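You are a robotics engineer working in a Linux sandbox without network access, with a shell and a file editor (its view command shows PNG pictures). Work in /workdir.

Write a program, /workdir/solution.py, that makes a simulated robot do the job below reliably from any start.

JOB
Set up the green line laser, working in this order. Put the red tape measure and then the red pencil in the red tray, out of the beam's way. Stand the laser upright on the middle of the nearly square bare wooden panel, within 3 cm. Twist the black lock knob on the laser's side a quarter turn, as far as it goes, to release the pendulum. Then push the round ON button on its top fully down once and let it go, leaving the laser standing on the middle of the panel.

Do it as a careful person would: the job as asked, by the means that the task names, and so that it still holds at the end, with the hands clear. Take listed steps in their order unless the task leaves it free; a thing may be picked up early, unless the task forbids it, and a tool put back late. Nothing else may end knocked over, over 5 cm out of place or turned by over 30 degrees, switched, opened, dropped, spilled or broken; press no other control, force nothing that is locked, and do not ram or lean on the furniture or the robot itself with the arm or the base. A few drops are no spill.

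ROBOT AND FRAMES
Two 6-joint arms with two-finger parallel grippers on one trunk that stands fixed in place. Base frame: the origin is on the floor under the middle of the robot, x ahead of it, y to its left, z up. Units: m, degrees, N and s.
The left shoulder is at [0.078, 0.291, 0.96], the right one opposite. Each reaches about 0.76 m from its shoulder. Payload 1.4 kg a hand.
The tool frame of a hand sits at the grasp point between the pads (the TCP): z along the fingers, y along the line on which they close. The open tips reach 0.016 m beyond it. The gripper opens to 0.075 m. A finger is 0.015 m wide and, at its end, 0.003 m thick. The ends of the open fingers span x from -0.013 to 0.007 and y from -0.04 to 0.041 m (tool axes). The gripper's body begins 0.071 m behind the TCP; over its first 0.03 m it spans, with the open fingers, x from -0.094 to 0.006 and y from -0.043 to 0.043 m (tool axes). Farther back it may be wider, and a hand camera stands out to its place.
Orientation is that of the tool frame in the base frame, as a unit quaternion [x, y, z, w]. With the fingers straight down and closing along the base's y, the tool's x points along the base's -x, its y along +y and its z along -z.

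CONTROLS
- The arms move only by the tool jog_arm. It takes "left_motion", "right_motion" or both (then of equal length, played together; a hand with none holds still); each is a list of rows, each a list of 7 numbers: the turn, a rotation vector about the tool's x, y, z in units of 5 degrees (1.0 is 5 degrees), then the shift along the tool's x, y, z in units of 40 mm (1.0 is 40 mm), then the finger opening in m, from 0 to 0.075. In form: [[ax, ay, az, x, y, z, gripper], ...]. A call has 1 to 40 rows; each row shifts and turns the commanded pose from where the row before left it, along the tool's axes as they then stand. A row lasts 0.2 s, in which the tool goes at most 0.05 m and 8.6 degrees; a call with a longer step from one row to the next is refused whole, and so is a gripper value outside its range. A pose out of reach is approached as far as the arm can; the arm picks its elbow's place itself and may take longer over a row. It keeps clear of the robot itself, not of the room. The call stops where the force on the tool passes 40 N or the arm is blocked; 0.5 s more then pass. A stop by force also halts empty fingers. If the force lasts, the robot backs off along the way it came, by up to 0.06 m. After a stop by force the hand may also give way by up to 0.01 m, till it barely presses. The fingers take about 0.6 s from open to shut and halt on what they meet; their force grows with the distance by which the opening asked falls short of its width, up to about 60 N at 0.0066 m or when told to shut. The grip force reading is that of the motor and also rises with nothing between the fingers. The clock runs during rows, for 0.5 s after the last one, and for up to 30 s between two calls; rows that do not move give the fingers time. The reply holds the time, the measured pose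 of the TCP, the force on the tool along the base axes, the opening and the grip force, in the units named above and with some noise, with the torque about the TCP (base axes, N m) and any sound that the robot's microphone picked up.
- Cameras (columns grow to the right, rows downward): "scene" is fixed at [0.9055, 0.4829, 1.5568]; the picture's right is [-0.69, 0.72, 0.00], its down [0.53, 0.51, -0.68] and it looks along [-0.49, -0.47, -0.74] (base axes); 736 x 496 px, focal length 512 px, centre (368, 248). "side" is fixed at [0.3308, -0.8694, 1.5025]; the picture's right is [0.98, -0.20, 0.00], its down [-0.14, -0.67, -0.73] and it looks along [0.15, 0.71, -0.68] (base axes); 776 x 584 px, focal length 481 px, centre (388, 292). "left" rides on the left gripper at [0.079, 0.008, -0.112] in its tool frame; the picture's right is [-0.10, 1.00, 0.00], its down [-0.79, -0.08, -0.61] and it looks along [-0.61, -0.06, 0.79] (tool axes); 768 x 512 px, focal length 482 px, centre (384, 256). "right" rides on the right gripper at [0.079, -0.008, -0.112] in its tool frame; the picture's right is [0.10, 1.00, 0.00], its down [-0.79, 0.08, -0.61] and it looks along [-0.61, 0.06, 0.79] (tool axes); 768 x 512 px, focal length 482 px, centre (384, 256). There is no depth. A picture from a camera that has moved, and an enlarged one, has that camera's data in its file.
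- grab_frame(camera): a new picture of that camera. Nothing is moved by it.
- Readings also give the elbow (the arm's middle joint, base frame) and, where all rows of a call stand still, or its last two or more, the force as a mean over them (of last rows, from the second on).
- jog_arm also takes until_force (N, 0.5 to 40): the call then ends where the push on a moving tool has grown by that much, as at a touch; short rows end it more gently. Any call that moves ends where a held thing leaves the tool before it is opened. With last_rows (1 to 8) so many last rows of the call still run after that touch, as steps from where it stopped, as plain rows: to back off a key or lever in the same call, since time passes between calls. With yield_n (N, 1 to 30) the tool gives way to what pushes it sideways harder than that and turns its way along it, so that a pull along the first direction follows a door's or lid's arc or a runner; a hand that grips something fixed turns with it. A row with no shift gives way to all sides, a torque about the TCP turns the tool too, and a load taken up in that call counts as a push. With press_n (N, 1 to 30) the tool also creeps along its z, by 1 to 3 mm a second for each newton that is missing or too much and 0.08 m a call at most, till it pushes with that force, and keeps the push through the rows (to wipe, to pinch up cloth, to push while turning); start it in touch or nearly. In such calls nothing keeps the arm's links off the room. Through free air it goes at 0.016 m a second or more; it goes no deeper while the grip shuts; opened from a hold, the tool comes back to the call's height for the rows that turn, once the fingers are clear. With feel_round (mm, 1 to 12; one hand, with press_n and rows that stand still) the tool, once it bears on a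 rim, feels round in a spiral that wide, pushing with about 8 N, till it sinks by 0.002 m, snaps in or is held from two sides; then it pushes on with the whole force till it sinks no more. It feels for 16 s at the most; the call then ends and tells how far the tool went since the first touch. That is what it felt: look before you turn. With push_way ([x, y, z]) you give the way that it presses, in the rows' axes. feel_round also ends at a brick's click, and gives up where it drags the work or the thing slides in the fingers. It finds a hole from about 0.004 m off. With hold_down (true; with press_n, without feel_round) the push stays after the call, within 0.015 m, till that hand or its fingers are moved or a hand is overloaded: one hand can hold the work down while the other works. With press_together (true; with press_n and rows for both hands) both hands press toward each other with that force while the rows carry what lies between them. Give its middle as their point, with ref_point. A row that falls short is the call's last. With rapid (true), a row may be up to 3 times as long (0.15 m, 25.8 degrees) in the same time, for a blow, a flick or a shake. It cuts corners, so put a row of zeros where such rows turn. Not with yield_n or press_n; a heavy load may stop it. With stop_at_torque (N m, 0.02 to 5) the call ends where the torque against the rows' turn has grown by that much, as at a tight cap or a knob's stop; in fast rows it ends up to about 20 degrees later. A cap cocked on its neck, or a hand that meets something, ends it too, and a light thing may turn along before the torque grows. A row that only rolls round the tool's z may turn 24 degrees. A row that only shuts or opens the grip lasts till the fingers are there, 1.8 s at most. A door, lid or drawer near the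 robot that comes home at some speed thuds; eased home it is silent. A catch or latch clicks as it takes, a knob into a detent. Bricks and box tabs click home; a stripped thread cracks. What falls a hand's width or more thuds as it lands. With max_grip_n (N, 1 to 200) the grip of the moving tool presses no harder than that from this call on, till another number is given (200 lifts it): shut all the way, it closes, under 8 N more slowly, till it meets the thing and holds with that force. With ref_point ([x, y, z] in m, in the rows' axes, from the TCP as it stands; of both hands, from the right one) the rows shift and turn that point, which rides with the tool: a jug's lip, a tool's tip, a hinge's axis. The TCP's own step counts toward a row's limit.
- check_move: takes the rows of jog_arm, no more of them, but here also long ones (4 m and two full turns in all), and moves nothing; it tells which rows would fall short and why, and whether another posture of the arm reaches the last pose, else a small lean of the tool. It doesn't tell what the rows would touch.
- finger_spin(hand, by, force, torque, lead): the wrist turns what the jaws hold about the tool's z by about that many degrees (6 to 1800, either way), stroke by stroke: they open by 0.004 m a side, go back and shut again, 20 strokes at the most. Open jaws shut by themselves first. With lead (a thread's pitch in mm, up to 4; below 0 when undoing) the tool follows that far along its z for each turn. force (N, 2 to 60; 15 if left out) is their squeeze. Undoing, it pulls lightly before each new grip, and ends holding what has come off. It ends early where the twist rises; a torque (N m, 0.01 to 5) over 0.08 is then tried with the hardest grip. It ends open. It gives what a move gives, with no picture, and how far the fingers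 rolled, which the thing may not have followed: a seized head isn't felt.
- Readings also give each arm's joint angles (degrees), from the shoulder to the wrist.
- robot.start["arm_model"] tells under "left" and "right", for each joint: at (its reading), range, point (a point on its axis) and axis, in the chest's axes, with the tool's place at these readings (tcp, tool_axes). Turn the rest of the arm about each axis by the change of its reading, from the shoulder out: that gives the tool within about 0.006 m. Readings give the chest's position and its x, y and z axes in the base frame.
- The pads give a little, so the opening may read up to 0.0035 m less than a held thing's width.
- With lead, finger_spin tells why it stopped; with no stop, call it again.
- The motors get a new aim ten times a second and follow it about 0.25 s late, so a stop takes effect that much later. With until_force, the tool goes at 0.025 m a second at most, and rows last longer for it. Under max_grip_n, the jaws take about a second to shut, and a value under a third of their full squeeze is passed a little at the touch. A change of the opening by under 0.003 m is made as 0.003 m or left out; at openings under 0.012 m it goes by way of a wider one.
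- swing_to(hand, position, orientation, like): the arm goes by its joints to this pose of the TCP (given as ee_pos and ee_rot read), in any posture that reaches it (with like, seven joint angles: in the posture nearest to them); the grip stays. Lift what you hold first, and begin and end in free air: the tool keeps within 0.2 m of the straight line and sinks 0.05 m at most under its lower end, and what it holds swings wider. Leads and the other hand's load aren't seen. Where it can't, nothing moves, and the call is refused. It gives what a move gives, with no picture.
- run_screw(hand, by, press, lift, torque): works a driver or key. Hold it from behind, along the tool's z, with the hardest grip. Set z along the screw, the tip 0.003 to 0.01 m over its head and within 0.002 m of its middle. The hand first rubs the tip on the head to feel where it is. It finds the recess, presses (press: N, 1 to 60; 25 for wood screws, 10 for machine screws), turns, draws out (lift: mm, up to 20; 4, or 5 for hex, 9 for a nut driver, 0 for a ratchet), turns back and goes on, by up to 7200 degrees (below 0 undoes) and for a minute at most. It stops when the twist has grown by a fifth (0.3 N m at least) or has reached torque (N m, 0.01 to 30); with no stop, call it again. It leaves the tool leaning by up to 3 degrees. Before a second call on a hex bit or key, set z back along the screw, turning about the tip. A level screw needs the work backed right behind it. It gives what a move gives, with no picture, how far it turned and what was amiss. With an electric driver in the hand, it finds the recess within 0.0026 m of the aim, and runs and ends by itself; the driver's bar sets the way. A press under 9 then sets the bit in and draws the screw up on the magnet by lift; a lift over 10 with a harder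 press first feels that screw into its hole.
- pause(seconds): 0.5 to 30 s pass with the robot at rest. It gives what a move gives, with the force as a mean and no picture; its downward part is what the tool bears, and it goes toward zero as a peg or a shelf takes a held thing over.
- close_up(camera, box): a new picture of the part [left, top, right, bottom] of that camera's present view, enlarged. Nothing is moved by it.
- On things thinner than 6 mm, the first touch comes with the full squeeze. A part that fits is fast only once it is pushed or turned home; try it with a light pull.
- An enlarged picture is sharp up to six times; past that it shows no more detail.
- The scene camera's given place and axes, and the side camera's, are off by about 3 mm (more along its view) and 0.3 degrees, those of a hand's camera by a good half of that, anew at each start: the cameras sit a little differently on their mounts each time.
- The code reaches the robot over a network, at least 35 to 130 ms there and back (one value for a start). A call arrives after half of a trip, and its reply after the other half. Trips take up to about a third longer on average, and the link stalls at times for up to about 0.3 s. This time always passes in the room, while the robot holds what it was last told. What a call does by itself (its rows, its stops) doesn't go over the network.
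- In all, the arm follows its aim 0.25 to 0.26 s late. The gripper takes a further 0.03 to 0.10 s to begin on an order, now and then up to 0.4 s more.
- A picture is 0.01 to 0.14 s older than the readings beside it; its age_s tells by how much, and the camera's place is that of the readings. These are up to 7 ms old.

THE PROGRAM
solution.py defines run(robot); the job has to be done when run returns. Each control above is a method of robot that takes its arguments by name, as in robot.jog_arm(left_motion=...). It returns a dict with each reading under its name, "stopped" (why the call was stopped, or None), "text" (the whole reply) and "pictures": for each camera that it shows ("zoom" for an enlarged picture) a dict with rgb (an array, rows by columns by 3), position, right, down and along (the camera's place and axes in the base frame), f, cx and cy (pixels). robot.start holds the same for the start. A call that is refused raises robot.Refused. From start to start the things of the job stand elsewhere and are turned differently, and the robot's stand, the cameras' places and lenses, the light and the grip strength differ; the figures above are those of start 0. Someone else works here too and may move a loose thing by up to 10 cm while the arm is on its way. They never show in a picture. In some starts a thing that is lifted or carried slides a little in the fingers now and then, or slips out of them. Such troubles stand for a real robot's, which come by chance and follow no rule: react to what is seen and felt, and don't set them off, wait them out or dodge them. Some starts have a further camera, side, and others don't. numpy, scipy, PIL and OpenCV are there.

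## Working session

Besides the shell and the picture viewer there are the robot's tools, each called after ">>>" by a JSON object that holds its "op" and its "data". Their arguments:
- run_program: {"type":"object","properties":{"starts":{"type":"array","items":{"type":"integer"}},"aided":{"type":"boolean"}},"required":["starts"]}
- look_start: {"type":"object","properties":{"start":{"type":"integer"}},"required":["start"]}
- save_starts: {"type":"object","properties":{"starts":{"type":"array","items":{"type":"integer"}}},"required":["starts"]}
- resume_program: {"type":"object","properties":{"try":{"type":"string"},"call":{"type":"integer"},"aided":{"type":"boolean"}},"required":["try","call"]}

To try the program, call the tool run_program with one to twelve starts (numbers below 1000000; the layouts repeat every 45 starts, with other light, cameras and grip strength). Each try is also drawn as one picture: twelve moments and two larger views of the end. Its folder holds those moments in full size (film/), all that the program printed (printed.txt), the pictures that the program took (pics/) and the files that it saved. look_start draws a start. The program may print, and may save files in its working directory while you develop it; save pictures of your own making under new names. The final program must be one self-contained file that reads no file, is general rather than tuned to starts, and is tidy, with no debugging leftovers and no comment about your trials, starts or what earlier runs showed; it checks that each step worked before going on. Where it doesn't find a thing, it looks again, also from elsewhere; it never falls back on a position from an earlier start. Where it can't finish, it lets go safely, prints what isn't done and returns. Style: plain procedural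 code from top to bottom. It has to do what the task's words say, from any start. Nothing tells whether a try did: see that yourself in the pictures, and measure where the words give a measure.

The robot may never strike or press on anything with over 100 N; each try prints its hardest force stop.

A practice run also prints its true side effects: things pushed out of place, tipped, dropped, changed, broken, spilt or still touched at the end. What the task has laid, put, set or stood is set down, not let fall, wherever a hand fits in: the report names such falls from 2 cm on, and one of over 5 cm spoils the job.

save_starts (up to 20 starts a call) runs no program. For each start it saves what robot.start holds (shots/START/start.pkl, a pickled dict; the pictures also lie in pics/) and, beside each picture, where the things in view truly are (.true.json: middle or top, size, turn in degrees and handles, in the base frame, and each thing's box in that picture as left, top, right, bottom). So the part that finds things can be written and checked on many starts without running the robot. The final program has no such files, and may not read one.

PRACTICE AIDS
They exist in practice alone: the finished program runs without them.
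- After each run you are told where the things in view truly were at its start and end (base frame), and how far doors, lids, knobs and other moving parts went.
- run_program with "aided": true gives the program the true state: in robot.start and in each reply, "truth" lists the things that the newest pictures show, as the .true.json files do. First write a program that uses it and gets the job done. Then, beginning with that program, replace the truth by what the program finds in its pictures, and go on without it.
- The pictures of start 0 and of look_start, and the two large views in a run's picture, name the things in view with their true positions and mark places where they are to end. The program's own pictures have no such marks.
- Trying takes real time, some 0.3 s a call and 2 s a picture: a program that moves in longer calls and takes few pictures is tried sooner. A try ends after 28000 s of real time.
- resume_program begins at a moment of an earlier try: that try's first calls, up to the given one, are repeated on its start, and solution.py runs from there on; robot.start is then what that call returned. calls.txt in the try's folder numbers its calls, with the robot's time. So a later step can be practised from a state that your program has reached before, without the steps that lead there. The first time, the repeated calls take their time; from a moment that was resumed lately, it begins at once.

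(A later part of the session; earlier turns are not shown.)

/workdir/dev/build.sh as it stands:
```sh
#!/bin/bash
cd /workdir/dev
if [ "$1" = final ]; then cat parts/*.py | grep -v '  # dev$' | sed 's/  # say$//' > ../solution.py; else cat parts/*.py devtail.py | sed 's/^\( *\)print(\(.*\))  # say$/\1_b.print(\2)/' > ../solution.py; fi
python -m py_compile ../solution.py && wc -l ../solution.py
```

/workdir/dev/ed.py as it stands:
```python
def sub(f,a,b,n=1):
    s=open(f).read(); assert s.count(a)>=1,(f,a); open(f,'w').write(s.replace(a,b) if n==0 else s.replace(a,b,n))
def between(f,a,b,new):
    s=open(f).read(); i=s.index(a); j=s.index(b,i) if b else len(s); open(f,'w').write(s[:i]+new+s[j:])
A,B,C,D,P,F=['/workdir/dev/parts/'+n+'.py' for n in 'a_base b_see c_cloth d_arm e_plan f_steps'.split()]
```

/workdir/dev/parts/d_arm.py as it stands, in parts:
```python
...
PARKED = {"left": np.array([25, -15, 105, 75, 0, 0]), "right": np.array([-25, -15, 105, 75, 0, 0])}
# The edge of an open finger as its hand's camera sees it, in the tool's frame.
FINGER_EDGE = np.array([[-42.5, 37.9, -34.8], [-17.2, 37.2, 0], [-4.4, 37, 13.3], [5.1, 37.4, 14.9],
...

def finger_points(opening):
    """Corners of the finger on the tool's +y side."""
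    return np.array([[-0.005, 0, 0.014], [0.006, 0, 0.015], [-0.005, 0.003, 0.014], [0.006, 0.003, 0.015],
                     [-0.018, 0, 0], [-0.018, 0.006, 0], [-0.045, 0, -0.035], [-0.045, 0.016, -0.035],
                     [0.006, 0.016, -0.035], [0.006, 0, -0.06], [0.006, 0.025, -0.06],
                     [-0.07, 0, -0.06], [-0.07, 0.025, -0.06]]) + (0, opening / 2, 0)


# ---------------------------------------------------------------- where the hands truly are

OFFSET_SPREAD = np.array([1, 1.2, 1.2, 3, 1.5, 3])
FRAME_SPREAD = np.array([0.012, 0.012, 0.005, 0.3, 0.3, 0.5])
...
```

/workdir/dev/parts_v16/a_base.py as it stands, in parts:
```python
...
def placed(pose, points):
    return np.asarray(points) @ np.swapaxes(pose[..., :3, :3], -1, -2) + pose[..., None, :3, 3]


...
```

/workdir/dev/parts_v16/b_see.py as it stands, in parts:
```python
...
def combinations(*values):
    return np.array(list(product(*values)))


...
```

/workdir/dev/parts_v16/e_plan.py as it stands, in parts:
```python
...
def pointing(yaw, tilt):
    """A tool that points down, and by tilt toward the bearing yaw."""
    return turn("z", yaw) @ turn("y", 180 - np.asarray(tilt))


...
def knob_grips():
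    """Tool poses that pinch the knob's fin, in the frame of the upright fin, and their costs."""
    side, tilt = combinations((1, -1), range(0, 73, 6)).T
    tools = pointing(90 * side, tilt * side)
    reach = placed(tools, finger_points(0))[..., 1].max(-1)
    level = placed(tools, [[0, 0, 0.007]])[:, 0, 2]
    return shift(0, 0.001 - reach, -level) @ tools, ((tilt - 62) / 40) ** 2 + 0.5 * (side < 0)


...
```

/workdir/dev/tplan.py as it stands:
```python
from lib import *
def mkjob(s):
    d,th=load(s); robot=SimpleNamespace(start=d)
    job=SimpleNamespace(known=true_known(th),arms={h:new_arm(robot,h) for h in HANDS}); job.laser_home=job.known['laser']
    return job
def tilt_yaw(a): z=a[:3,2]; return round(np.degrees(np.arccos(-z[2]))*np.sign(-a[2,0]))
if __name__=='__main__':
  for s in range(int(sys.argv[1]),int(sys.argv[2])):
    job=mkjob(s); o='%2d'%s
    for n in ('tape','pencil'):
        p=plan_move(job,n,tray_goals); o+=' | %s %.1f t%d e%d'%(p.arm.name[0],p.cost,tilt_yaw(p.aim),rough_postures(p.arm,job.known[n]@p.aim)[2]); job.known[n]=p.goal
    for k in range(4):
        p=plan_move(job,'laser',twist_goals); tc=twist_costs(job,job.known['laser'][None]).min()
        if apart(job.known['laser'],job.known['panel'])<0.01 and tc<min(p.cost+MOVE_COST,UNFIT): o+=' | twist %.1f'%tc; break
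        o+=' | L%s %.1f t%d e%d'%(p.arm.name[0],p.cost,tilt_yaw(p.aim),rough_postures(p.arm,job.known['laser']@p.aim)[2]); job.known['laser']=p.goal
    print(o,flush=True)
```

View /workdir/dev/z.png

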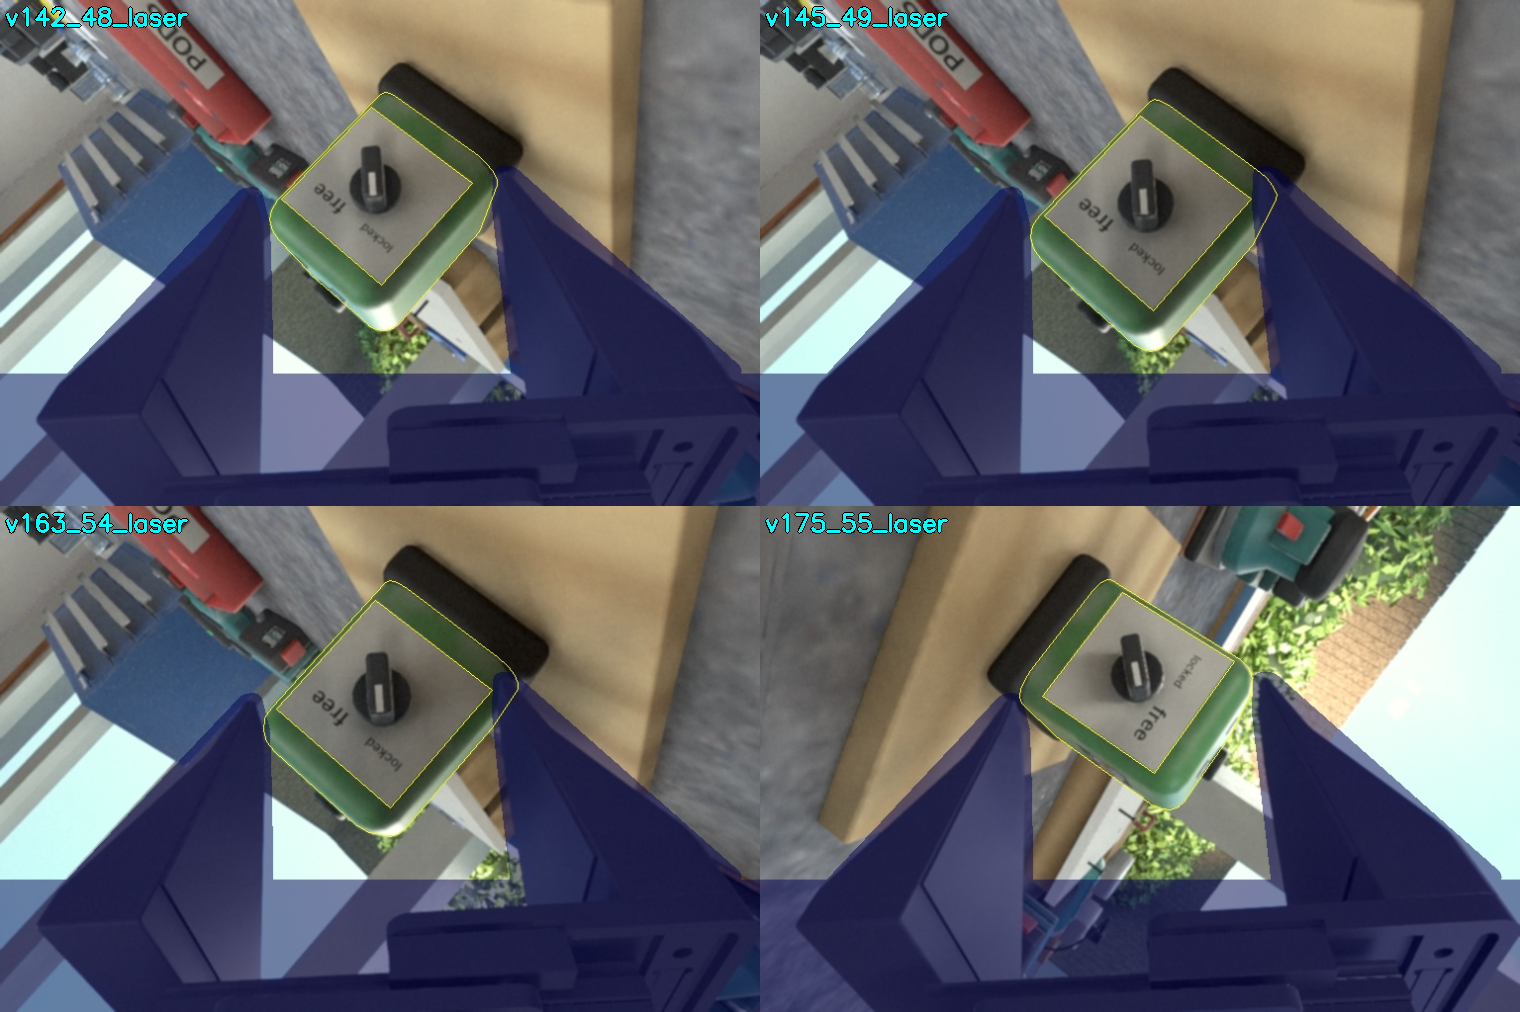

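```bash
cd /workdir/dev && export OMP_NUM_THREADS=1 && grep -h " twist " ../runs/0{15,16,22,24,25,26,27}_*/dev.txt | awk '{print $4}' | sort -n | uniq -c | tr '\n' ';'; echo; cat t16.py; time python t16.py > o1.txt; python - <<'E'
from ed import *
sub(P,'''    side, tilt = combinations((1, -1), range(0, 73, 6)).T
    tools = pointing(90 * side, tilt * side)
    reach = placed(tools, finger_points(0))[..., 1].max(-1)
''','''    side, tilt = combinations((1, -1), range(30, 73, 6)).T
    tools = pointing(90 * side, tilt * side)
    reach = placed(tools, FINGERTIP)[..., 1].max(-1)
''')
between(D,'def finger_points(','\n\n# ---------------------------------------------------------------- where','''def finger_points(opening):
    """Corners of the finger on the tool's +y side."""
    return np.r_[FINGERTIP, FINGER_ROOT] + (0, opening / 2, 0)
''')
sub(D,'''# The edge of an open finger''','''FINGERTIP = np.array([[-5, 0, 14], [6, 0, 15], [-5, 3, 14], [6, 3, 15], [-18, 0, 0], [-18, 6, 0]]) / 1000
FINGER_ROOT = np.array([[-45, 0, -35], [-45, 16, -35], [6, 16, -35], [6, 0, -60], [6, 25, -60],
                        [-70, 0, -60], [-70, 25, -60]]) / 1000
# The edge of an open finger''')
E
python t16.py > o2.txt; diff o1.txt o2.txt | head -40
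```

```text
      1 5;      3 6;      7 7;      8 8;     14 9;     14 10;      1 11;
from tplan import *
for s in range(45):
    job=mkjob(s); o='%2d'%s
    for short in (0,0.02):
      job=mkjob(s)
      for arm in job.arms.values():
        arm.postures=np.full((1,6),999.); arm.weights=np.array([[-short/FRAME_SPREAD[0]**2,0,0,0,0,0]])
      t=time.time()
      for n in ('tape','pencil'):
        p=plan_move(job,n,tray_goals); o+=' | %s %.1f/%.1f'%(p.arm.name[0],p.cost,p.taking); job.known[n]=p.goal
      p=plan_move(job,'laser',twist_goals); o+=' | L%s %.1f/%.1f e%d ||'%(p.arm.name[0],p.cost,p.taking,rough_postures(p.arm,job.known['laser']@p.aim)[2])
    print(o,'%.1f'%(time.time()-t),flush=True)
2,7c2,7
<  1 | r 0.9/0.7 | r 1.0/0.3 | Ll 1.7/0.2 e74 || | r 1.0/0.8 | r 0.8/0.3 | Ll 2.6/0.1 e86 || 0.8
<  2 | r 0.9/0.4 | r 0.6/0.3 | Ll 1.3/0.9 e56 || | r 1.0/0.4 | r 0.6/0.3 | Ll 13.3/12.3 e43 || 0.8
<  3 | r 0.4/0.3 | r 1.4/0.8 | Ll 2.2/0.7 e76 || | r 0.4/0.3 | r 2.6/1.4 | Ll 3.7/0.3 e121 || 0.8
<  4 | r 0.4/0.3 | r 2.0/1.4 | Ll 1.0/0.3 e61 || | r 0.4/0.3 | r 3.1/1.2 | Ll 0.8/0.3 e63 || 0.8
<  5 | r 0.6/0.1 | r 0.5/0.3 | Ll 2.5/0.1 e125 || | r 0.6/0.1 | r 1.1/0.8 | Ll 2.7/0.2 e125 || 0.8
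<  6 | r 0.8/0.5 | r 1.4/0.9 | Ll 1.8/1.5 e62 || | r 0.9/0.5 | r 1.5/0.9 | Ll 7.3/1.5 e51 || 0.7
---
>  1 | r 0.9/0.7 | r 1.0/0.3 | Ll 1.7/0.2 e74 || | r 1.0/0.8 | r 0.8/0.3 | Ll 2.6/0.1 e86 || 0.7
>  2 | r 0.9/0.4 | r 0.6/0.3 | Ll 1.3/0.9 e56 || | r 1.0/0.4 | r 0.6/0.3 | Ll 13.3/12.3 e43 || 0.7
>  3 | r 0.4/0.3 | r 1.4/0.8 | Ll 2.2/0.7 e76 || | r 0.4/0.3 | r 2.6/1.4 | Ll 3.7/0.3 e121 || 0.7
>  4 | r 0.4/0.3 | r 2.0/1.4 | Ll 1.0/0.3 e61 || | r 0.4/0.3 | r 3.1/1.2 | Ll 0.8/0.3 e63 || 0.7
>  5 | r 0.6/0.1 | r 0.5/0.3 | Ll 2.5/0.1 e125 || | r 0.6/0.1 | r 1.1/0.8 | Ll 2.7/0.2 e125 || 0.7
>  6 | r 0.8/0.5 | r 1.4/0.9 | Ll 1.8/1.5 e62 || | r 0.9/0.5 | r 1.5/0.9 | Ll 7.3/1.5 e51 || 0.8
9c9
<  8 | r 0.7/0.5 | r 0.9/0.4 | Ll 2.8/0.4 e76 || | r 0.8/0.6 | r 1.6/0.3 | Ll 2.8/0.5 e71 || 0.9
---
>  8 | r 0.7/0.5 | r 0.9/0.4 | Ll 2.8/0.4 e76 || | r 0.8/0.6 | r 1.6/0.3 | Ll 2.8/0.5 e71 || 0.7
13,17c13,17
< 12 | r 0.5/0.4 | r 0.8/0.4 | Ll 2.6/0.1 e103 || | r 0.5/0.5 | r 0.7/0.3 | Ll 2.7/0.1 e104 || 0.8
< 13 | r 0.7/0.6 | r 0.7/0.3 | Ll 0.5/0.3 e85 || | r 0.7/0.6 | r 0.7/0.3 | Ll 0.5/0.3 e77 || 0.8
< 14 | r 0.8/0.3 | r 54.9/27.8 | Ll 0.4/0.1 e81 || | r 0.8/0.3 | r 58.7/34.8 | Ll 0.3/0.1 e73 || 0.8
< 15 | r 0.8/0.3 | r 0.6/0.3 | Ll 0.8/0.1 e126 || | r 0.8/0.3 | r 0.6/0.3 | Ll 0.5/0.1 e121 || 1.0
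< 16 | r 0.3/0.1 | r 0.7/0.3 | Ll 0.4/0.4 e108 || | r 0.3/0.1 | r 0.7/0.3 | Ll 0.4/0.4 e102 || 0.9
---
> 12 | r 0.5/0.4 | r 0.8/0.4 | Ll 2.6/0.1 e103 || | r 0.5/0.5 | r 0.7/0.3 | Ll 2.7/0.1 e104 || 0.7
> 13 | r 0.7/0.6 | r 0.7/0.3 | Ll 0.5/0.3 e85 || | r 0.7/0.6 | r 0.7/0.3 | Ll 0.5/0.3 e77 || 0.7
> 14 | r 0.8/0.3 | r 54.9/27.8 | Ll 0.4/0.1 e81 || | r 0.8/0.3 | r 58.7/34.8 | Ll 0.3/0.1 e73 || 0.7
> 15 | r 0.8/0.3 | r 0.6/0.3 | Ll 0.7/0.1 e126 || | r 0.8/0.3 | r 0.6/0.3 | Ll 0.5/0.1 e121 || 0.8
> 16 | r 0.3/0.1 | r 0.7/0.3 | Ll 0.4/0.4 e108 || | r 0.3/0.1 | r 0.7/0.3 | Ll 0.4/0.4 e102 || 0.7
20c20
< 19 | r 1.0/0.5 | r 0.8/0.4 | Ll 0.5/0.3 e87 || | r 1.1/0.6 | r 0.9/0.5 | Ll 0.5/0.4 e88 || 0.7
---
> 19 | r 1.0/0.5 | r 0.8/0.4 | Ll 0.5/0.3 e87 || | r 1.1/0.6 | r 0.9/0.5 | Ll 0.5/0.4 e88 || 0.9
22,23c22,23
< 21 | r 0.7/0.2 | r 0.7/0.4 | Ll 0.9/0.3 e113 || | r 0.7/0.2 | r 0.7/0.4 | Ll 0.8/0.3 e108 || 0.8
< 22 | r 0.5/0.4 | r 1.1/0.3 | Ll 0.3/0.1 e111 || | r 0.6/0.4 | r 1.1/0.3 | Ll 0.3/0.2 e112 || 0.7
---
> 21 | r 0.7/0.2 | r 0.7/0.4 | Ll 0.9/0.3 e113 || | r 0.7/0.2 | r 0.7/0.4 | Ll 0.8/0.3 e108 || 0.7
> 22 | r 0.5/0.4 | r 1.1/0.3 | Ll 0.3/0.1 e111 || | r 0.6/0.4 | r 1.1/0.3 | Ll 0.3/0.2 e112 || 0.6
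real	1m15.295s
user	1m9.666s
sys	0m5.136s
```

```bash
cd /workdir/dev && diff <(sed 's/ [0-9.]*$//' o1.txt) <(sed 's/ [0-9.]*$//' o2.txt) | cut -c1-130 | head -20; ./build.sh
```

```text
16c16
< 15 | r 0.8/0.3 | r 0.6/0.3 | Ll 0.8/0.1 e126 || | r 0.8/0.3 | r 0.6/0.3 | Ll 0.5/0.1 e121 ||
---
> 15 | r 0.8/0.3 | r 0.6/0.3 | Ll 0.7/0.1 e126 || | r 0.8/0.3 | r 0.6/0.3 | Ll 0.5/0.1 e121 ||
31c31
< 30 | r 1.0/0.5 | r 0.5/0.3 | Ll 3.1/0.3 e77 || | r 1.0/0.5 | r 0.5/0.3 | Ll 2.9/0.3 e68 ||
---
> 30 | r 1.0/0.5 | r 0.5/0.3 | Ll 3.0/0.3 e77 || | r 1.0/0.5 | r 0.5/0.3 | Ll 2.9/0.3 e68 ||
41c41
< 40 | r 0.9/0.4 | r 1.0/0.5 | Ll 2.7/0.3 e99 || | r 0.9/0.4 | r 1.3/0.8 | Ll 1.9/0.3 e93 ||
---
> 40 | r 0.9/0.4 | r 1.0/0.5 | Ll 2.3/0.3 e99 || | r 0.9/0.4 | r 1.3/0.8 | Ll 1.8/0.3 e93 ||
1551 ../solution.py
```

>>> {"op": "run_program", "data": {"starts": [315,316,317,318,319,320,321,322,323,324,325,326]}}

```text
start 315: the program ran to its end; ended at 318 s after 225 calls; force stops 0; side effects: none; picture: runs/028_start315/film.png
truly, at the start (base frame, m): tape measure middle [0.527, -0.222, 0.737], turned 4.0 degrees; coffee pod tray middle [0.531, -0.45, 0.745], turned 104.0 degrees; carpenter's pencil middle [0.518, -0.14, 0.724], turned 180.0 degrees; line laser middle [0.559, 0.309, 0.77], turned 58.0 degrees; bare wood panel middle [0.533, 0.065, 0.729], turned -90.0 degrees; laser pendulum lock middle [0.605, 0.28, 0.778], turned to 0.0 degrees (shut 0.0, open 90.0); line laser power button middle [0.546, 0.317, 0.822], slid to -0.0 (shut 0.0, open 0.004); cordless orbital sander switch middle [0.69, 0.16, 0.786], turned to -0.0 degrees (shut 0.0, open 50.0)
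truly, at the end (base frame, m): tape measure middle [0.515, -0.499, 0.741], turned -1.0 degrees; coffee pod tray middle [0.53, -0.451, 0.745], turned 105.0 degrees; carpenter's pencil middle [0.561, -0.431, 0.728], turned 105.0 degrees; line laser middle [0.53, 0.069, 0.788], turned -67.0 degrees; bare wood panel middle [0.533, 0.065, 0.729], turned -90.0 degrees; laser pendulum lock middle [0.48, 0.048, 0.796], turned to 90.0 degrees (shut 0.0, open 90.0); line laser power button middle [0.544, 0.074, 0.84], slid to -0.0 (shut 0.0, open 0.004)
truly, parts that move: laser pendulum lock turns from 0 (shut) to 90 (open) degrees: 0 at the start, 0 to 90 on the way, 90 at the end; line laser power button slides from 0 (shut) to 4 (open) mm: -0 at the start, -0 to 4 on the way, -0 at the end; cordless orbital sander switch turns from 0 (shut) to 50 (open) degrees: -0 at the start, -0 to -0 on the way, -0 at the end; cordless orbital sander dust fan turns from 0 (shut) to 360 (open) degrees: 0 at the start, 0 to 0 on the way, 0 at the end; drywall screw slides from 0 (shut) to 21 (open) mm: 0 at the start, 0 to 21 on the way, 0 at the end; battery pack test button slides from 0 (shut) to 4 (open) mm: -0 at the start, -0 to -0 on the way, -0 at the end; battery pack release latch turns from 0 (shut) to 14 (open) degrees: -0 at the start, -0 to -0 on the way, -0 at the end; cordless drill driver trigger slides from 0 (shut) to 8 (open) mm: -0 at the start, -0 to -0 on the way, -0 at the end

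start 316: the program ran to its end; ended at 253 s after 181 calls; force stops 0; side effects: none; picture: runs/028_start316/film.png
truly, at the start (base frame, m): tape measure middle [0.543, -0.268, 0.737], turned 102.0 degrees; coffee pod tray middle [0.459, -0.46, 0.745], turned -88.0 degrees; carpenter's pencil middle [0.436, -0.076, 0.724], turned -169.0 degrees; line laser middle [0.527, 0.297, 0.77], turned 104.0 degrees; bare wood panel middle [0.49, 0.06, 0.729], turned -180.0 degrees; laser pendulum lock middle [0.58, 0.31, 0.778], turned to 0.0 degrees (shut 0.0, open 90.0); line laser power button middle [0.512, 0.293, 0.822], slid to -0.0 (shut 0.0, open 0.004); cordless orbital sander switch middle [0.64, 0.21, 0.786], turned to -0.0 degrees (shut 0.0, open 50.0); cordless orbital sander dust fan middle [0.69, 0.21, 0.742], turned to 0.0 degrees (shut 0.0, open 360.0); battery pack test button middle [0.634, -0.36, 0.738], slid to -0.0 (shut 0.0, open 0.004); cordless orbital sander middle [0.721, 0.21, 0.779], turned -90.0 degrees
truly, at the end (base frame, m): tape measure middle [0.425, -0.497, 0.741], turned 157.0 degrees; coffee pod tray middle [0.459, -0.46, 0.745], turned -88.0 degrees; carpenter's pencil middle [0.486, -0.443, 0.728], turned 107.0 degrees; line laser middle [0.494, 0.064, 0.788], turned -38.0 degrees; bare wood panel middle [0.49, 0.06, 0.729], turned 180.0 degrees; laser pendulum lock middle [0.46, 0.022, 0.796], turned to 90.0 degrees (shut 0.0, open 90.0); line laser power button middle [0.503, 0.076, 0.84], slid to -0.0 (shut 0.0, open 0.004)
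truly, parts that move: laser pendulum lock turns from 0 (shut) to 90 (open) degrees: 0 at the start, 0 to 90 on the way, 90 at the end; line laser power button slides from 0 (shut) to 4 (open) mm: -0 at the start, -0 to 4 on the way, -0 at the end; cordless orbital sander switch turns from 0 (shut) to 50 (open) degrees: -0 at the start, -0 to -0 on the way, -0 at the end; cordless orbital sander dust fan turns from 0 (shut) to 360 (open) degrees: 0 at the start, 0 to 0 on the way, 0 at the end; battery pack test button slides from 0 (shut) to 4 (open) mm: -0 at the start, -0 to -0 on the way, -0 at the end; battery pack release latch turns from 0 (shut) to 14 (open) degrees: -0 at the start, -0 to -0 on the way, -0 at the end; drywall screw slides from 0 (shut) to 21 (open) mm: 21 at the start, 0 to 21 on the way, 21 at the end; cordless drill driver trigger slides from 0 (shut) to 8 (open) mm: -0 at the start, -0 to -0 on the way, -0 at the end

start 317: the program ran to its end; ended at 288 s after 214 calls; force stops 0; side effects: none; picture: runs/028_start317/film.png
truly, at the start (base frame, m): tape measure middle [0.432, -0.211, 0.737], turned 146.0 degrees; coffee pod tray middle [0.538, -0.427, 0.745], turned 180.0 degrees; carpenter's pencil middle [0.528, -0.108, 0.724], turned -166.0 degrees; line laser middle [0.592, 0.297, 0.77], turned -20.0 degrees; bare wood panel middle [0.503, 0.056, 0.729], turned 164.0 degrees; laser pendulum lock middle [0.574, 0.246, 0.778], turned to 0.0 degrees (shut 0.0, open 90.0); line laser power button middle [0.597, 0.311, 0.822], slid to -0.0 (shut 0.0, open 0.004)
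truly, at the end (base frame, m): tape measure middle [0.594, -0.406, 0.741], turned -165.0 degrees; coffee pod tray middle [0.538, -0.428, 0.745], turned 180.0 degrees; carpenter's pencil middle [0.523, -0.466, 0.728], turned 165.0 degrees; line laser middle [0.501, 0.058, 0.788], turned -60.0 degrees; bare wood panel middle [0.503, 0.056, 0.729], turned 164.0 degrees; laser pendulum lock middle [0.454, 0.031, 0.796], turned to 90.0 degrees (shut 0.0, open 90.0); line laser power button middle [0.514, 0.065, 0.84], slid to -0.0 (shut 0.0, open 0.004)
truly, parts that move: laser pendulum lock turns from 0 (shut) to 90 (open) degrees: 0 at the start, 0 to 90 on the way, 90 at the end; line laser power button slides from 0 (shut) to 4 (open) mm: -0 at the start, -0 to 4 on the way, -0 at the end; cordless orbital sander switch turns from 0 (shut) to 50 (open) degrees: -0 at the start, -0 to -0 on the way, -0 at the end; cordless orbital sander dust fan turns from 0 (shut) to 360 (open) degrees: 0 at the start, 0 to 0 on the way, 0 at the end; drywall screw slides from 0 (shut) to 21 (open) mm: 0 at the start, 0 to 21 on the way, 0 at the end; battery pack test button slides from 0 (shut) to 4 (open) mm: -0 at the start, -0 to -0 on the way, -0 at the end; battery pack release latch turns from 0 (shut) to 14 (open) degrees: -0 at the start, -0 to -0 on the way, -0 at the end; cordless drill driver trigger slides from 0 (shut) to 8 (open) mm: -0 at the start, -0 to -0 on the way, -0 at the end

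start 318: the program ran to its end; ended at 244 s after 182 calls; force stops 0; side effects: none; picture: runs/028_start318/film.png
truly, at the start (base frame, m): tape measure middle [0.444, -0.167, 0.737], turned 66.0 degrees; coffee pod tray middle [0.524, -0.485, 0.745], turned -106.0 degrees; carpenter's pencil middle [0.579, -0.18, 0.724], turned -90.0 degrees; line laser middle [0.456, 0.372, 0.77], turned 62.0 degrees; bare wood panel middle [0.533, 0.075, 0.729], turned -10.0 degrees; laser pendulum lock middle [0.504, 0.346, 0.778], turned to 0.0 degrees (shut 0.0, open 90.0); line laser power button middle [0.443, 0.379, 0.822], slid to -0.0 (shut 0.0, open 0.004); cordless orbital sander switch middle [0.69, 0.21, 0.786], turned to -0.0 degrees (shut 0.0, open 50.0)
truly, at the end (base frame, m): tape measure middle [0.504, -0.441, 0.741], turned 89.0 degrees; coffee pod tray middle [0.527, -0.489, 0.745], turned -105.0 degrees; carpenter's pencil middle [0.51, -0.513, 0.728], turned -151.0 degrees; line laser middle [0.534, 0.077, 0.788], turned -48.0 degrees; bare wood panel middle [0.533, 0.075, 0.729], turned -10.0 degrees; laser pendulum lock middle [0.494, 0.04, 0.796], turned to 90.0 degrees (shut 0.0, open 90.0); line laser power button middle [0.545, 0.087, 0.84], slid to -0.0 (shut 0.0, open 0.004)
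truly, parts that move: laser pendulum lock turns from 0 (shut) to 90 (open) degrees: 0 at the start, 0 to 90 on the way, 90 at the end; line laser power button slides from 0 (shut) to 4 (open) mm: -0 at the start, -0 to 4 on the way, -0 at the end; cordless orbital sander switch turns from 0 (shut) to 50 (open) degrees: -0 at the start, -0 to -0 on the way, -0 at the end; cordless orbital sander dust fan turns from 0 (shut) to 360 (open) degrees: 0 at the start, 0 to 0 on the way, 0 at the end; drywall screw slides from 0 (shut) to 21 (open) mm: 0 at the start, 0 to 21 on the way, 0 at the end; battery pack test button slides from 0 (shut) to 4 (open) mm: -0 at the start, -0 to -0 on the way, -0 at the end; battery pack release latch turns from 0 (shut) to 14 (open) degrees: -0 at the start, -0 to -0 on the way, -0 at the end; cordless drill driver trigger slides from 0 (shut) to 8 (open) mm: -0 at the start, -0 to -0 on the way, -0 at the end

start 319: the program ran to its end; ended at 241 s after 177 calls; force stops 0; side effects: none; picture: runs/028_start319/film.png
truly, at the start (base frame, m): tape measure middle [0.463, -0.24, 0.737], turned 118.0 degrees; coffee pod tray middle [0.494, -0.504, 0.745], turned 125.0 degrees; carpenter's pencil middle [0.608, -0.237, 0.724], turned -114.0 degrees; line laser middle [0.613, 0.19, 0.77], turned -125.0 degrees; bare wood panel middle [0.467, 0.009, 0.729], turned 7.0 degrees; laser pendulum lock middle [0.569, 0.221, 0.778], turned to 0.0 degrees (shut 0.0, open 90.0); line laser power button middle [0.625, 0.181, 0.822], slid to -0.0 (shut 0.0, open 0.004); cordless orbital sander switch middle [0.69, 0.11, 0.786], turned to -0.0 degrees (shut 0.0, open 50.0)
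truly, at the end (base frame, m): tape measure middle [0.492, -0.554, 0.741], turned 110.0 degrees; coffee pod tray middle [0.494, -0.504, 0.745], turned 125.0 degrees; carpenter's pencil middle [0.523, -0.472, 0.728], turned 140.0 degrees; line laser middle [0.468, 0.011, 0.788], turned -135.0 degrees; bare wood panel middle [0.468, 0.008, 0.729], turned 7.0 degrees; laser pendulum lock middle [0.43, 0.049, 0.796], turned to 90.0 degrees (shut 0.0, open 90.0); line laser power button middle [0.479, 0.0, 0.84], slid to -0.0 (shut 0.0, open 0.004)
truly, parts that move: laser pendulum lock turns from 0 (shut) to 90 (open) degrees: 0 at the start, 0 to 90 on the way, 90 at the end; line laser power button slides from 0 (shut) to 4 (open) mm: -0 at the start, -0 to 4 on the way, -0 at the end; cordless orbital sander switch turns from 0 (shut) to 50 (open) degrees: -0 at the start, -0 to -0 on the way, -0 at the end; cordless orbital sander dust fan turns from 0 (shut) to 360 (open) degrees: 0 at the start, 0 to 0 on the way, 0 at the end; battery pack test button slides from 0 (shut) to 4 (open) mm: -0 at the start, -0 to -0 on the way, -0 at the end; battery pack release latch turns from 0 (shut) to 14 (open) degrees: -0 at the start, -0 to -0 on the way, -0 at the end; drywall screw slides from 0 (shut) to 21 (open) mm: 0 at the start, 0 to 21 on the way, 0 at the end; cordless drill driver trigger slides from 0 (shut) to 8 (open) mm: -0 at the start, -0 to -0 on the way, -0 at the end

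start 320: the program ran to its end; ended at 322 s after 222 calls; force stops 0; side effects: none; picture: runs/028_start320/film.png
truly, at the start (base frame, m): tape measure middle [0.546, -0.31, 0.737], turned -3.0 degrees; coffee pod tray middle [0.48, -0.59, 0.745], turned 1.0 degrees; carpenter's pencil middle [0.49, -0.186, 0.724], turned 174.0 degrees; line laser middle [0.425, 0.22, 0.77], turned 110.0 degrees; bare wood panel middle [0.485, -0.05, 0.729], turned 81.0 degrees; laser pendulum lock middle [0.476, 0.239, 0.778], turned to 0.0 degrees (shut 0.0, open 90.0); line laser power button middle [0.411, 0.215, 0.822], slid to -0.0 (shut 0.0, open 0.004); cordless orbital sander switch middle [0.64, 0.11, 0.786], turned to -0.0 degrees (shut 0.0, open 50.0); cordless orbital sander dust fan middle [0.69, 0.11, 0.742], turned to 0.0 degrees (shut 0.0, open 360.0)
truly, at the end (base frame, m): tape measure middle [0.525, -0.614, 0.741], turned -14.0 degrees; coffee pod tray middle [0.48, -0.591, 0.745], turned 1.0 degrees; carpenter's pencil middle [0.467, -0.55, 0.728], turned -164.0 degrees; line laser middle [0.483, -0.05, 0.788], turned -59.0 degrees; bare wood panel middle [0.485, -0.05, 0.729], turned 81.0 degrees; laser pendulum lock middle [0.437, -0.078, 0.796], turned to 90.0 degrees (shut 0.0, open 90.0); line laser power button middle [0.496, -0.043, 0.84], slid to -0.0 (shut 0.0, open 0.004)
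truly, parts that move: laser pendulum lock turns from 0 (shut) to 90 (open) degrees: 0 at the start, 0 to 90 on the way, 90 at the end; line laser power button slides from 0 (shut) to 4 (open) mm: -0 at the start, -0 to 4 on the way, -0 at the end; cordless orbital sander switch turns from 0 (shut) to 50 (open) degrees: -0 at the start, -0 to -0 on the way, -0 at the end; cordless orbital sander dust fan turns from 0 (shut) to 360 (open) degrees: 0 at the start, 0 to 0 on the way, 0 at the end; drywall screw slides from 0 (shut) to 21 (open) mm: 0 at the start, 0 to 21 on the way, 0 at the end; battery pack test button slides from 0 (shut) to 4 (open) mm: -0 at the start, -0 to -0 on the way, -0 at the end; battery pack release latch turns from 0 (shut) to 14 (open) degrees: -0 at the start, -0 to -0 on the way, -0 at the end; cordless drill driver trigger slides from 0 (shut) to 8 (open) mm: -0 at the start, -0 to -0 on the way, -0 at the end

start 321: the program ran to its end; ended at 323 s after 243 calls; force stops 0; side effects: none; picture: runs/028_start321/film.png
truly, at the start (base frame, m): tape measure middle [0.658, -0.255, 0.737], turned 8.0 degrees; coffee pod tray middle [0.535, -0.474, 0.745], turned -85.0 degrees; carpenter's pencil middle [0.45, -0.133, 0.724], turned 100.0 degrees; line laser middle [0.549, 0.278, 0.77], turned -176.0 degrees; bare wood panel middle [0.578, -0.01, 0.729], turned -1.0 degrees; laser pendulum lock middle [0.545, 0.332, 0.778], turned to 0.0 degrees (shut 0.0, open 90.0); line laser power button middle [0.55, 0.263, 0.822], slid to -0.0 (shut 0.0, open 0.004)
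truly, at the end (base frame, m): tape measure middle [0.501, -0.439, 0.741], turned 7.0 degrees; coffee pod tray middle [0.535, -0.474, 0.745], turned -85.0 degrees; carpenter's pencil middle [0.541, -0.488, 0.728], turned 50.0 degrees; line laser middle [0.578, -0.011, 0.788], turned -122.0 degrees; bare wood panel middle [0.578, -0.01, 0.729], turned -1.0 degrees; laser pendulum lock middle [0.532, 0.018, 0.796], turned to 90.0 degrees (shut 0.0, open 90.0); line laser power button middle [0.591, -0.019, 0.84], slid to -0.0 (shut 0.0, open 0.004)
truly, parts that move: laser pendulum lock turns from 0 (shut) to 90 (open) degrees: 0 at the start, 0 to 90 on the way, 90 at the end; line laser power button slides from 0 (shut) to 4 (open) mm: -0 at the start, -0 to 4 on the way, -0 at the end; cordless orbital sander switch turns from 0 (shut) to 50 (open) degrees: -0 at the start, -0 to -0 on the way, -0 at the end; cordless orbital sander dust fan turns from 0 (shut) to 360 (open) degrees: 0 at the start, 0 to 0 on the way, 0 at the end; battery pack test button slides from 0 (shut) to 4 (open) mm: -0 at the start, -0 to -0 on the way, -0 at the end; battery pack release latch turns from 0 (shut) to 14 (open) degrees: -0 at the start, -0 to -0 on the way, -0 at the end; drywall screw slides from 0 (shut) to 21 (open) mm: 0 at the start, 0 to 21 on the way, 0 at the end; cordless drill driver trigger slides from 0 (shut) to 8 (open) mm: -0 at the start, -0 to -0 on the way, -0 at the end

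start 322: the program ran to its end; ended at 281 s after 199 calls; force stops 0; side effects: none; picture: runs/028_start322/film.png
truly, at the start (base frame, m): tape measure middle [0.518, -0.212, 0.737], turned -96.0 degrees; coffee pod tray middle [0.483, -0.445, 0.745], turned 100.0 degrees; carpenter's pencil middle [0.468, -0.14, 0.724], turned 180.0 degrees; line laser middle [0.519, 0.253, 0.77], turned 156.0 degrees; bare wood panel middle [0.478, 0.005, 0.729], turned -117.0 degrees; laser pendulum lock middle [0.541, 0.302, 0.778], turned to 0.0 degrees (shut 0.0, open 90.0); line laser power button middle [0.513, 0.239, 0.822], slid to -0.0 (shut 0.0, open 0.004); cordless orbital sander switch middle [0.64, 0.16, 0.786], turned to -0.0 degrees (shut 0.0, open 50.0); cordless orbital sander dust fan middle [0.69, 0.16, 0.742], turned to 0.0 degrees (shut 0.0, open 360.0); battery pack test button middle [0.634, -0.41, 0.738], slid to -0.0 (shut 0.0, open 0.004); cordless orbital sander middle [0.721, 0.16, 0.779], turned -90.0 degrees
truly, at the end (base frame, m): tape measure middle [0.463, -0.496, 0.741], turned -96.0 degrees; coffee pod tray middle [0.484, -0.445, 0.745], turned 100.0 degrees; carpenter's pencil middle [0.521, -0.426, 0.728], turned 115.0 degrees; line laser middle [0.475, 0.005, 0.788], turned -129.0 degrees; bare wood panel middle [0.478, 0.004, 0.729], turned -117.0 degrees; laser pendulum lock middle [0.433, 0.039, 0.796], turned to 90.0 degrees (shut 0.0, open 90.0); line laser power button middle [0.487, -0.005, 0.84], slid to -0.0 (shut 0.0, open 0.004)
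truly, parts that move: laser pendulum lock turns from 0 (shut) to 90 (open) degrees: 0 at the start, 0 to 90 on the way, 90 at the end; line laser power button slides from 0 (shut) to 4 (open) mm: -0 at the start, -0 to 4 on the way, -0 at the end; cordless orbital sander switch turns from 0 (shut) to 50 (open) degrees: -0 at the start, -0 to -0 on the way, -0 at the end; cordless orbital sander dust fan turns from 0 (shut) to 360 (open) degrees: 0 at the start, 0 to 0 on the way, 0 at the end; battery pack test button slides from 0 (shut) to 4 (open) mm: -0 at the start, -0 to -0 on the way, -0 at the end; drywall screw slides from 0 (shut) to 21 (open) mm: 0 at the start, 0 to 21 on the way, 21 at the end; battery pack release latch turns from 0 (shut) to 14 (open) degrees: -0 at the start, -0 to -0 on the way, -0 at the end; cordless drill driver trigger slides from 0 (shut) to 8 (open) mm: -0 at the start, -0 to -0 on the way, -0 at the end

start 323: the program ran to its end; ended at 258 s after 200 calls; force stops 0; side effects: none; picture: runs/028_start323/film.png
truly, at the start (base frame, m): tape measure middle [0.593, -0.262, 0.737], turned -44.0 degrees; coffee pod tray middle [0.542, -0.496, 0.745], turned -92.0 degrees; carpenter's pencil middle [0.441, -0.306, 0.724], turned 20.0 degrees; line laser middle [0.536, 0.216, 0.77], turned 12.0 degrees; bare wood panel middle [0.477, -0.049, 0.729], turned -78.0 degrees; laser pendulum lock middle [0.547, 0.163, 0.778], turned to 0.0 degrees (shut 0.0, open 90.0); line laser power button middle [0.533, 0.23, 0.822], slid to -0.0 (shut 0.0, open 0.004)
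truly, at the end (base frame, m): tape measure middle [0.511, -0.456, 0.741], turned -77.0 degrees; coffee pod tray middle [0.541, -0.496, 0.745], turned -92.0 degrees; carpenter's pencil middle [0.547, -0.506, 0.728], turned 43.0 degrees; line laser middle [0.482, -0.043, 0.788], turned -62.0 degrees; bare wood panel middle [0.477, -0.049, 0.729], turned -78.0 degrees; laser pendulum lock middle [0.434, -0.068, 0.796], turned to 90.0 degrees (shut 0.0, open 90.0); line laser power button middle [0.495, -0.036, 0.84], slid to -0.0 (shut 0.0, open 0.004)
truly, parts that move: laser pendulum lock turns from 0 (shut) to 90 (open) degrees: 0 at the start, 0 to 90 on the way, 90 at the end; line laser power button slides from 0 (shut) to 4 (open) mm: -0 at the start, -0 to 4 on the way, -0 at the end; cordless orbital sander switch turns from 0 (shut) to 50 (open) degrees: -0 at the start, -0 to -0 on the way, -0 at the end; cordless orbital sander dust fan turns from 0 (shut) to 360 (open) degrees: 0 at the start, 0 to 0 on the way, 0 at the end; drywall screw slides from 0 (shut) to 21 (open) mm: 0 at the start, 0 to 21 on the way, 0 at the end; battery pack test button slides from 0 (shut) to 4 (open) mm: -0 at the start, -0 to -0 on the way, -0 at the end; battery pack release latch turns from 0 (shut) to 14 (open) degrees: -0 at the start, -0 to -0 on the way, -0 at the end; cordless drill driver trigger slides from 0 (shut) to 8 (open) mm: -0 at the start, -0 to -0 on the way, -0 at the end

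start 324: the program ran to its end; ended at 343 s after 241 calls; force stops 0; side effects: none; picture: runs/028_start324/film.png
truly, at the start (base frame, m): tape measure middle [0.414, -0.284, 0.737], turned 72.0 degrees; coffee pod tray middle [0.468, -0.53, 0.745], turned -82.0 degrees; carpenter's pencil middle [0.535, -0.265, 0.724], turned 54.0 degrees; line laser middle [0.53, 0.275, 0.77], turned 132.0 degrees; bare wood panel middle [0.538, -0.054, 0.729], turned -6.0 degrees; laser pendulum lock middle [0.57, 0.311, 0.778], turned to 0.0 degrees (shut 0.0, open 90.0); line laser power button middle [0.519, 0.265, 0.822], slid to -0.0 (shut 0.0, open 0.004)
truly, at the end (base frame, m): tape measure middle [0.511, -0.559, 0.741], turned 83.0 degrees; coffee pod tray middle [0.468, -0.53, 0.745], turned -82.0 degrees; carpenter's pencil middle [0.437, -0.543, 0.728], turned -83.0 degrees; line laser middle [0.533, -0.055, 0.788], turned -120.0 degrees; bare wood panel middle [0.538, -0.054, 0.729], turned -6.0 degrees; laser pendulum lock middle [0.486, -0.028, 0.796], turned to 90.0 degrees (shut 0.0, open 90.0); line laser power button middle [0.546, -0.062, 0.84], slid to -0.0 (shut 0.0, open 0.004)
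truly, parts that move: laser pendulum lock turns from 0 (shut) to 90 (open) degrees: 0 at the start, 0 to 90 on the way, 90 at the end; line laser power button slides from 0 (shut) to 4 (open) mm: -0 at the start, -0 to 4 on the way, -0 at the end; cordless orbital sander switch turns from 0 (shut) to 50 (open) degrees: -0 at the start, -0 to -0 on the way, -0 at the end; cordless orbital sander dust fan turns from 0 (shut) to 360 (open) degrees: 0 at the start, 0 to 0 on the way, 0 at the end; drywall screw slides from 0 (shut) to 21 (open) mm: 0 at the start, 0 to 21 on the way, 21 at the end; battery pack test button slides from 0 (shut) to 4 (open) mm: -0 at the start, -0 to -0 on the way, -0 at the end; battery pack release latch turns from 0 (shut) to 14 (open) degrees: -0 at the start, -0 to -0 on the way, -0 at the end; cordless drill driver trigger slides from 0 (shut) to 8 (open) mm: -0 at the start, -0 to -0 on the way, -0 at the end

start 325: the program ran to its end; ended at 252 s after 185 calls; force stops 0; side effects: none; picture: runs/028_start325/film.png
truly, at the start (base frame, m): tape measure middle [0.474, -0.269, 0.737], turned 41.0 degrees; coffee pod tray middle [0.555, -0.568, 0.745], turned -33.0 degrees; carpenter's pencil middle [0.529, -0.196, 0.724], turned 3.0 degrees; line laser middle [0.614, 0.215, 0.77], turned -99.0 degrees; bare wood panel middle [0.537, 0.012, 0.729], turned 5.0 degrees; laser pendulum lock middle [0.561, 0.224, 0.778], turned to 0.0 degrees (shut 0.0, open 90.0); line laser power button middle [0.629, 0.212, 0.822], slid to -0.0 (shut 0.0, open 0.004)
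truly, at the end (base frame, m): tape measure middle [0.541, -0.514, 0.741], turned 28.0 degrees; coffee pod tray middle [0.555, -0.568, 0.745], turned -33.0 degrees; carpenter's pencil middle [0.541, -0.612, 0.728], turned -48.0 degrees; line laser middle [0.533, 0.014, 0.788], turned -114.0 degrees; bare wood panel middle [0.537, 0.012, 0.729], turned 5.0 degrees; laser pendulum lock middle [0.484, 0.035, 0.796], turned to 90.0 degrees (shut 0.0, open 90.0); line laser power button middle [0.547, 0.008, 0.84], slid to -0.0 (shut 0.0, open 0.004)
truly, parts that move: laser pendulum lock turns from 0 (shut) to 90 (open) degrees: 0 at the start, 0 to 90 on the way, 90 at the end; line laser power button slides from 0 (shut) to 4 (open) mm: -0 at the start, -0 to 4 on the way, -0 at the end; cordless orbital sander switch turns from 0 (shut) to 50 (open) degrees: -0 at the start, -0 to -0 on the way, -0 at the end; cordless orbital sander dust fan turns from 0 (shut) to 360 (open) degrees: 0 at the start, 0 to 0 on the way, 0 at the end; battery pack test button slides from 0 (shut) to 4 (open) mm: -0 at the start, -0 to -0 on the way, -0 at the end; battery pack release latch turns from 0 (shut) to 14 (open) degrees: -0 at the start, -0 to -0 on the way, -0 at the end; drywall screw slides from 0 (shut) to 21 (open) mm: 0 at the start, 0 to 21 on the way, 0 at the end; cordless drill driver trigger slides from 0 (shut) to 8 (open) mm: -0 at the start, -0 to -0 on the way, -0 at the end

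start 326: the program ran to its end; ended at 251 s after 175 calls; force stops 0; side effects: none; picture: runs/028_start326/film.png
truly, at the start (base frame, m): tape measure middle [0.412, -0.172, 0.737], turned 80.0 degrees; coffee pod tray middle [0.498, -0.41, 0.745], turned -27.0 degrees; carpenter's pencil middle [0.507, -0.085, 0.724], turned 175.0 degrees; line laser middle [0.466, 0.388, 0.77], turned 176.0 degrees; bare wood panel middle [0.499, 0.078, 0.729], turned 81.0 degrees; laser pendulum lock middle [0.47, 0.442, 0.778], turned to 0.0 degrees (shut 0.0, open 90.0); line laser power button middle [0.465, 0.373, 0.822], slid to -0.0 (shut 0.0, open 0.004)
truly, at the end (base frame, m): tape measure middle [0.555, -0.397, 0.741], turned 109.0 degrees; coffee pod tray middle [0.498, -0.41, 0.745], turned -27.0 degrees; carpenter's pencil middle [0.474, -0.432, 0.728], turned 137.0 degrees; line laser middle [0.498, 0.081, 0.788], turned -114.0 degrees; bare wood panel middle [0.499, 0.078, 0.729], turned 81.0 degrees; laser pendulum lock middle [0.449, 0.103, 0.796], turned to 90.0 degrees (shut 0.0, open 90.0); line laser power button middle [0.512, 0.075, 0.84], slid to -0.0 (shut 0.0, open 0.004)
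truly, parts that move: laser pendulum lock turns from 0 (shut) to 90 (open) degrees: 0 at the start, 0 to 90 on the way, 90 at the end; line laser power button slides from 0 (shut) to 4 (open) mm: -0 at the start, -0 to 4 on the way, -0 at the end; cordless orbital sander switch turns from 0 (shut) to 50 (open) degrees: -0 at the start, -0 to -0 on the way, -0 at the end; cordless orbital sander dust fan turns from 0 (shut) to 360 (open) degrees: 0 at the start, 0 to 0 on the way, 0 at the end; battery pack test button slides from 0 (shut) to 4 (open) mm: -0 at the start, -0 to -0 on the way, -0 at the end; battery pack release latch turns from 0 (shut) to 14 (open) degrees: -0 at the start, -0 to -0 on the way, -0 at the end; drywall screw slides from 0 (shut) to 21 (open) mm: 0 at the start, 0 to 21 on the way, 0 at the end; cordless drill driver trigger slides from 0 (shut) to 8 (open) mm: -0 at the start, -0 to -0 on the way, -0 at the end
```

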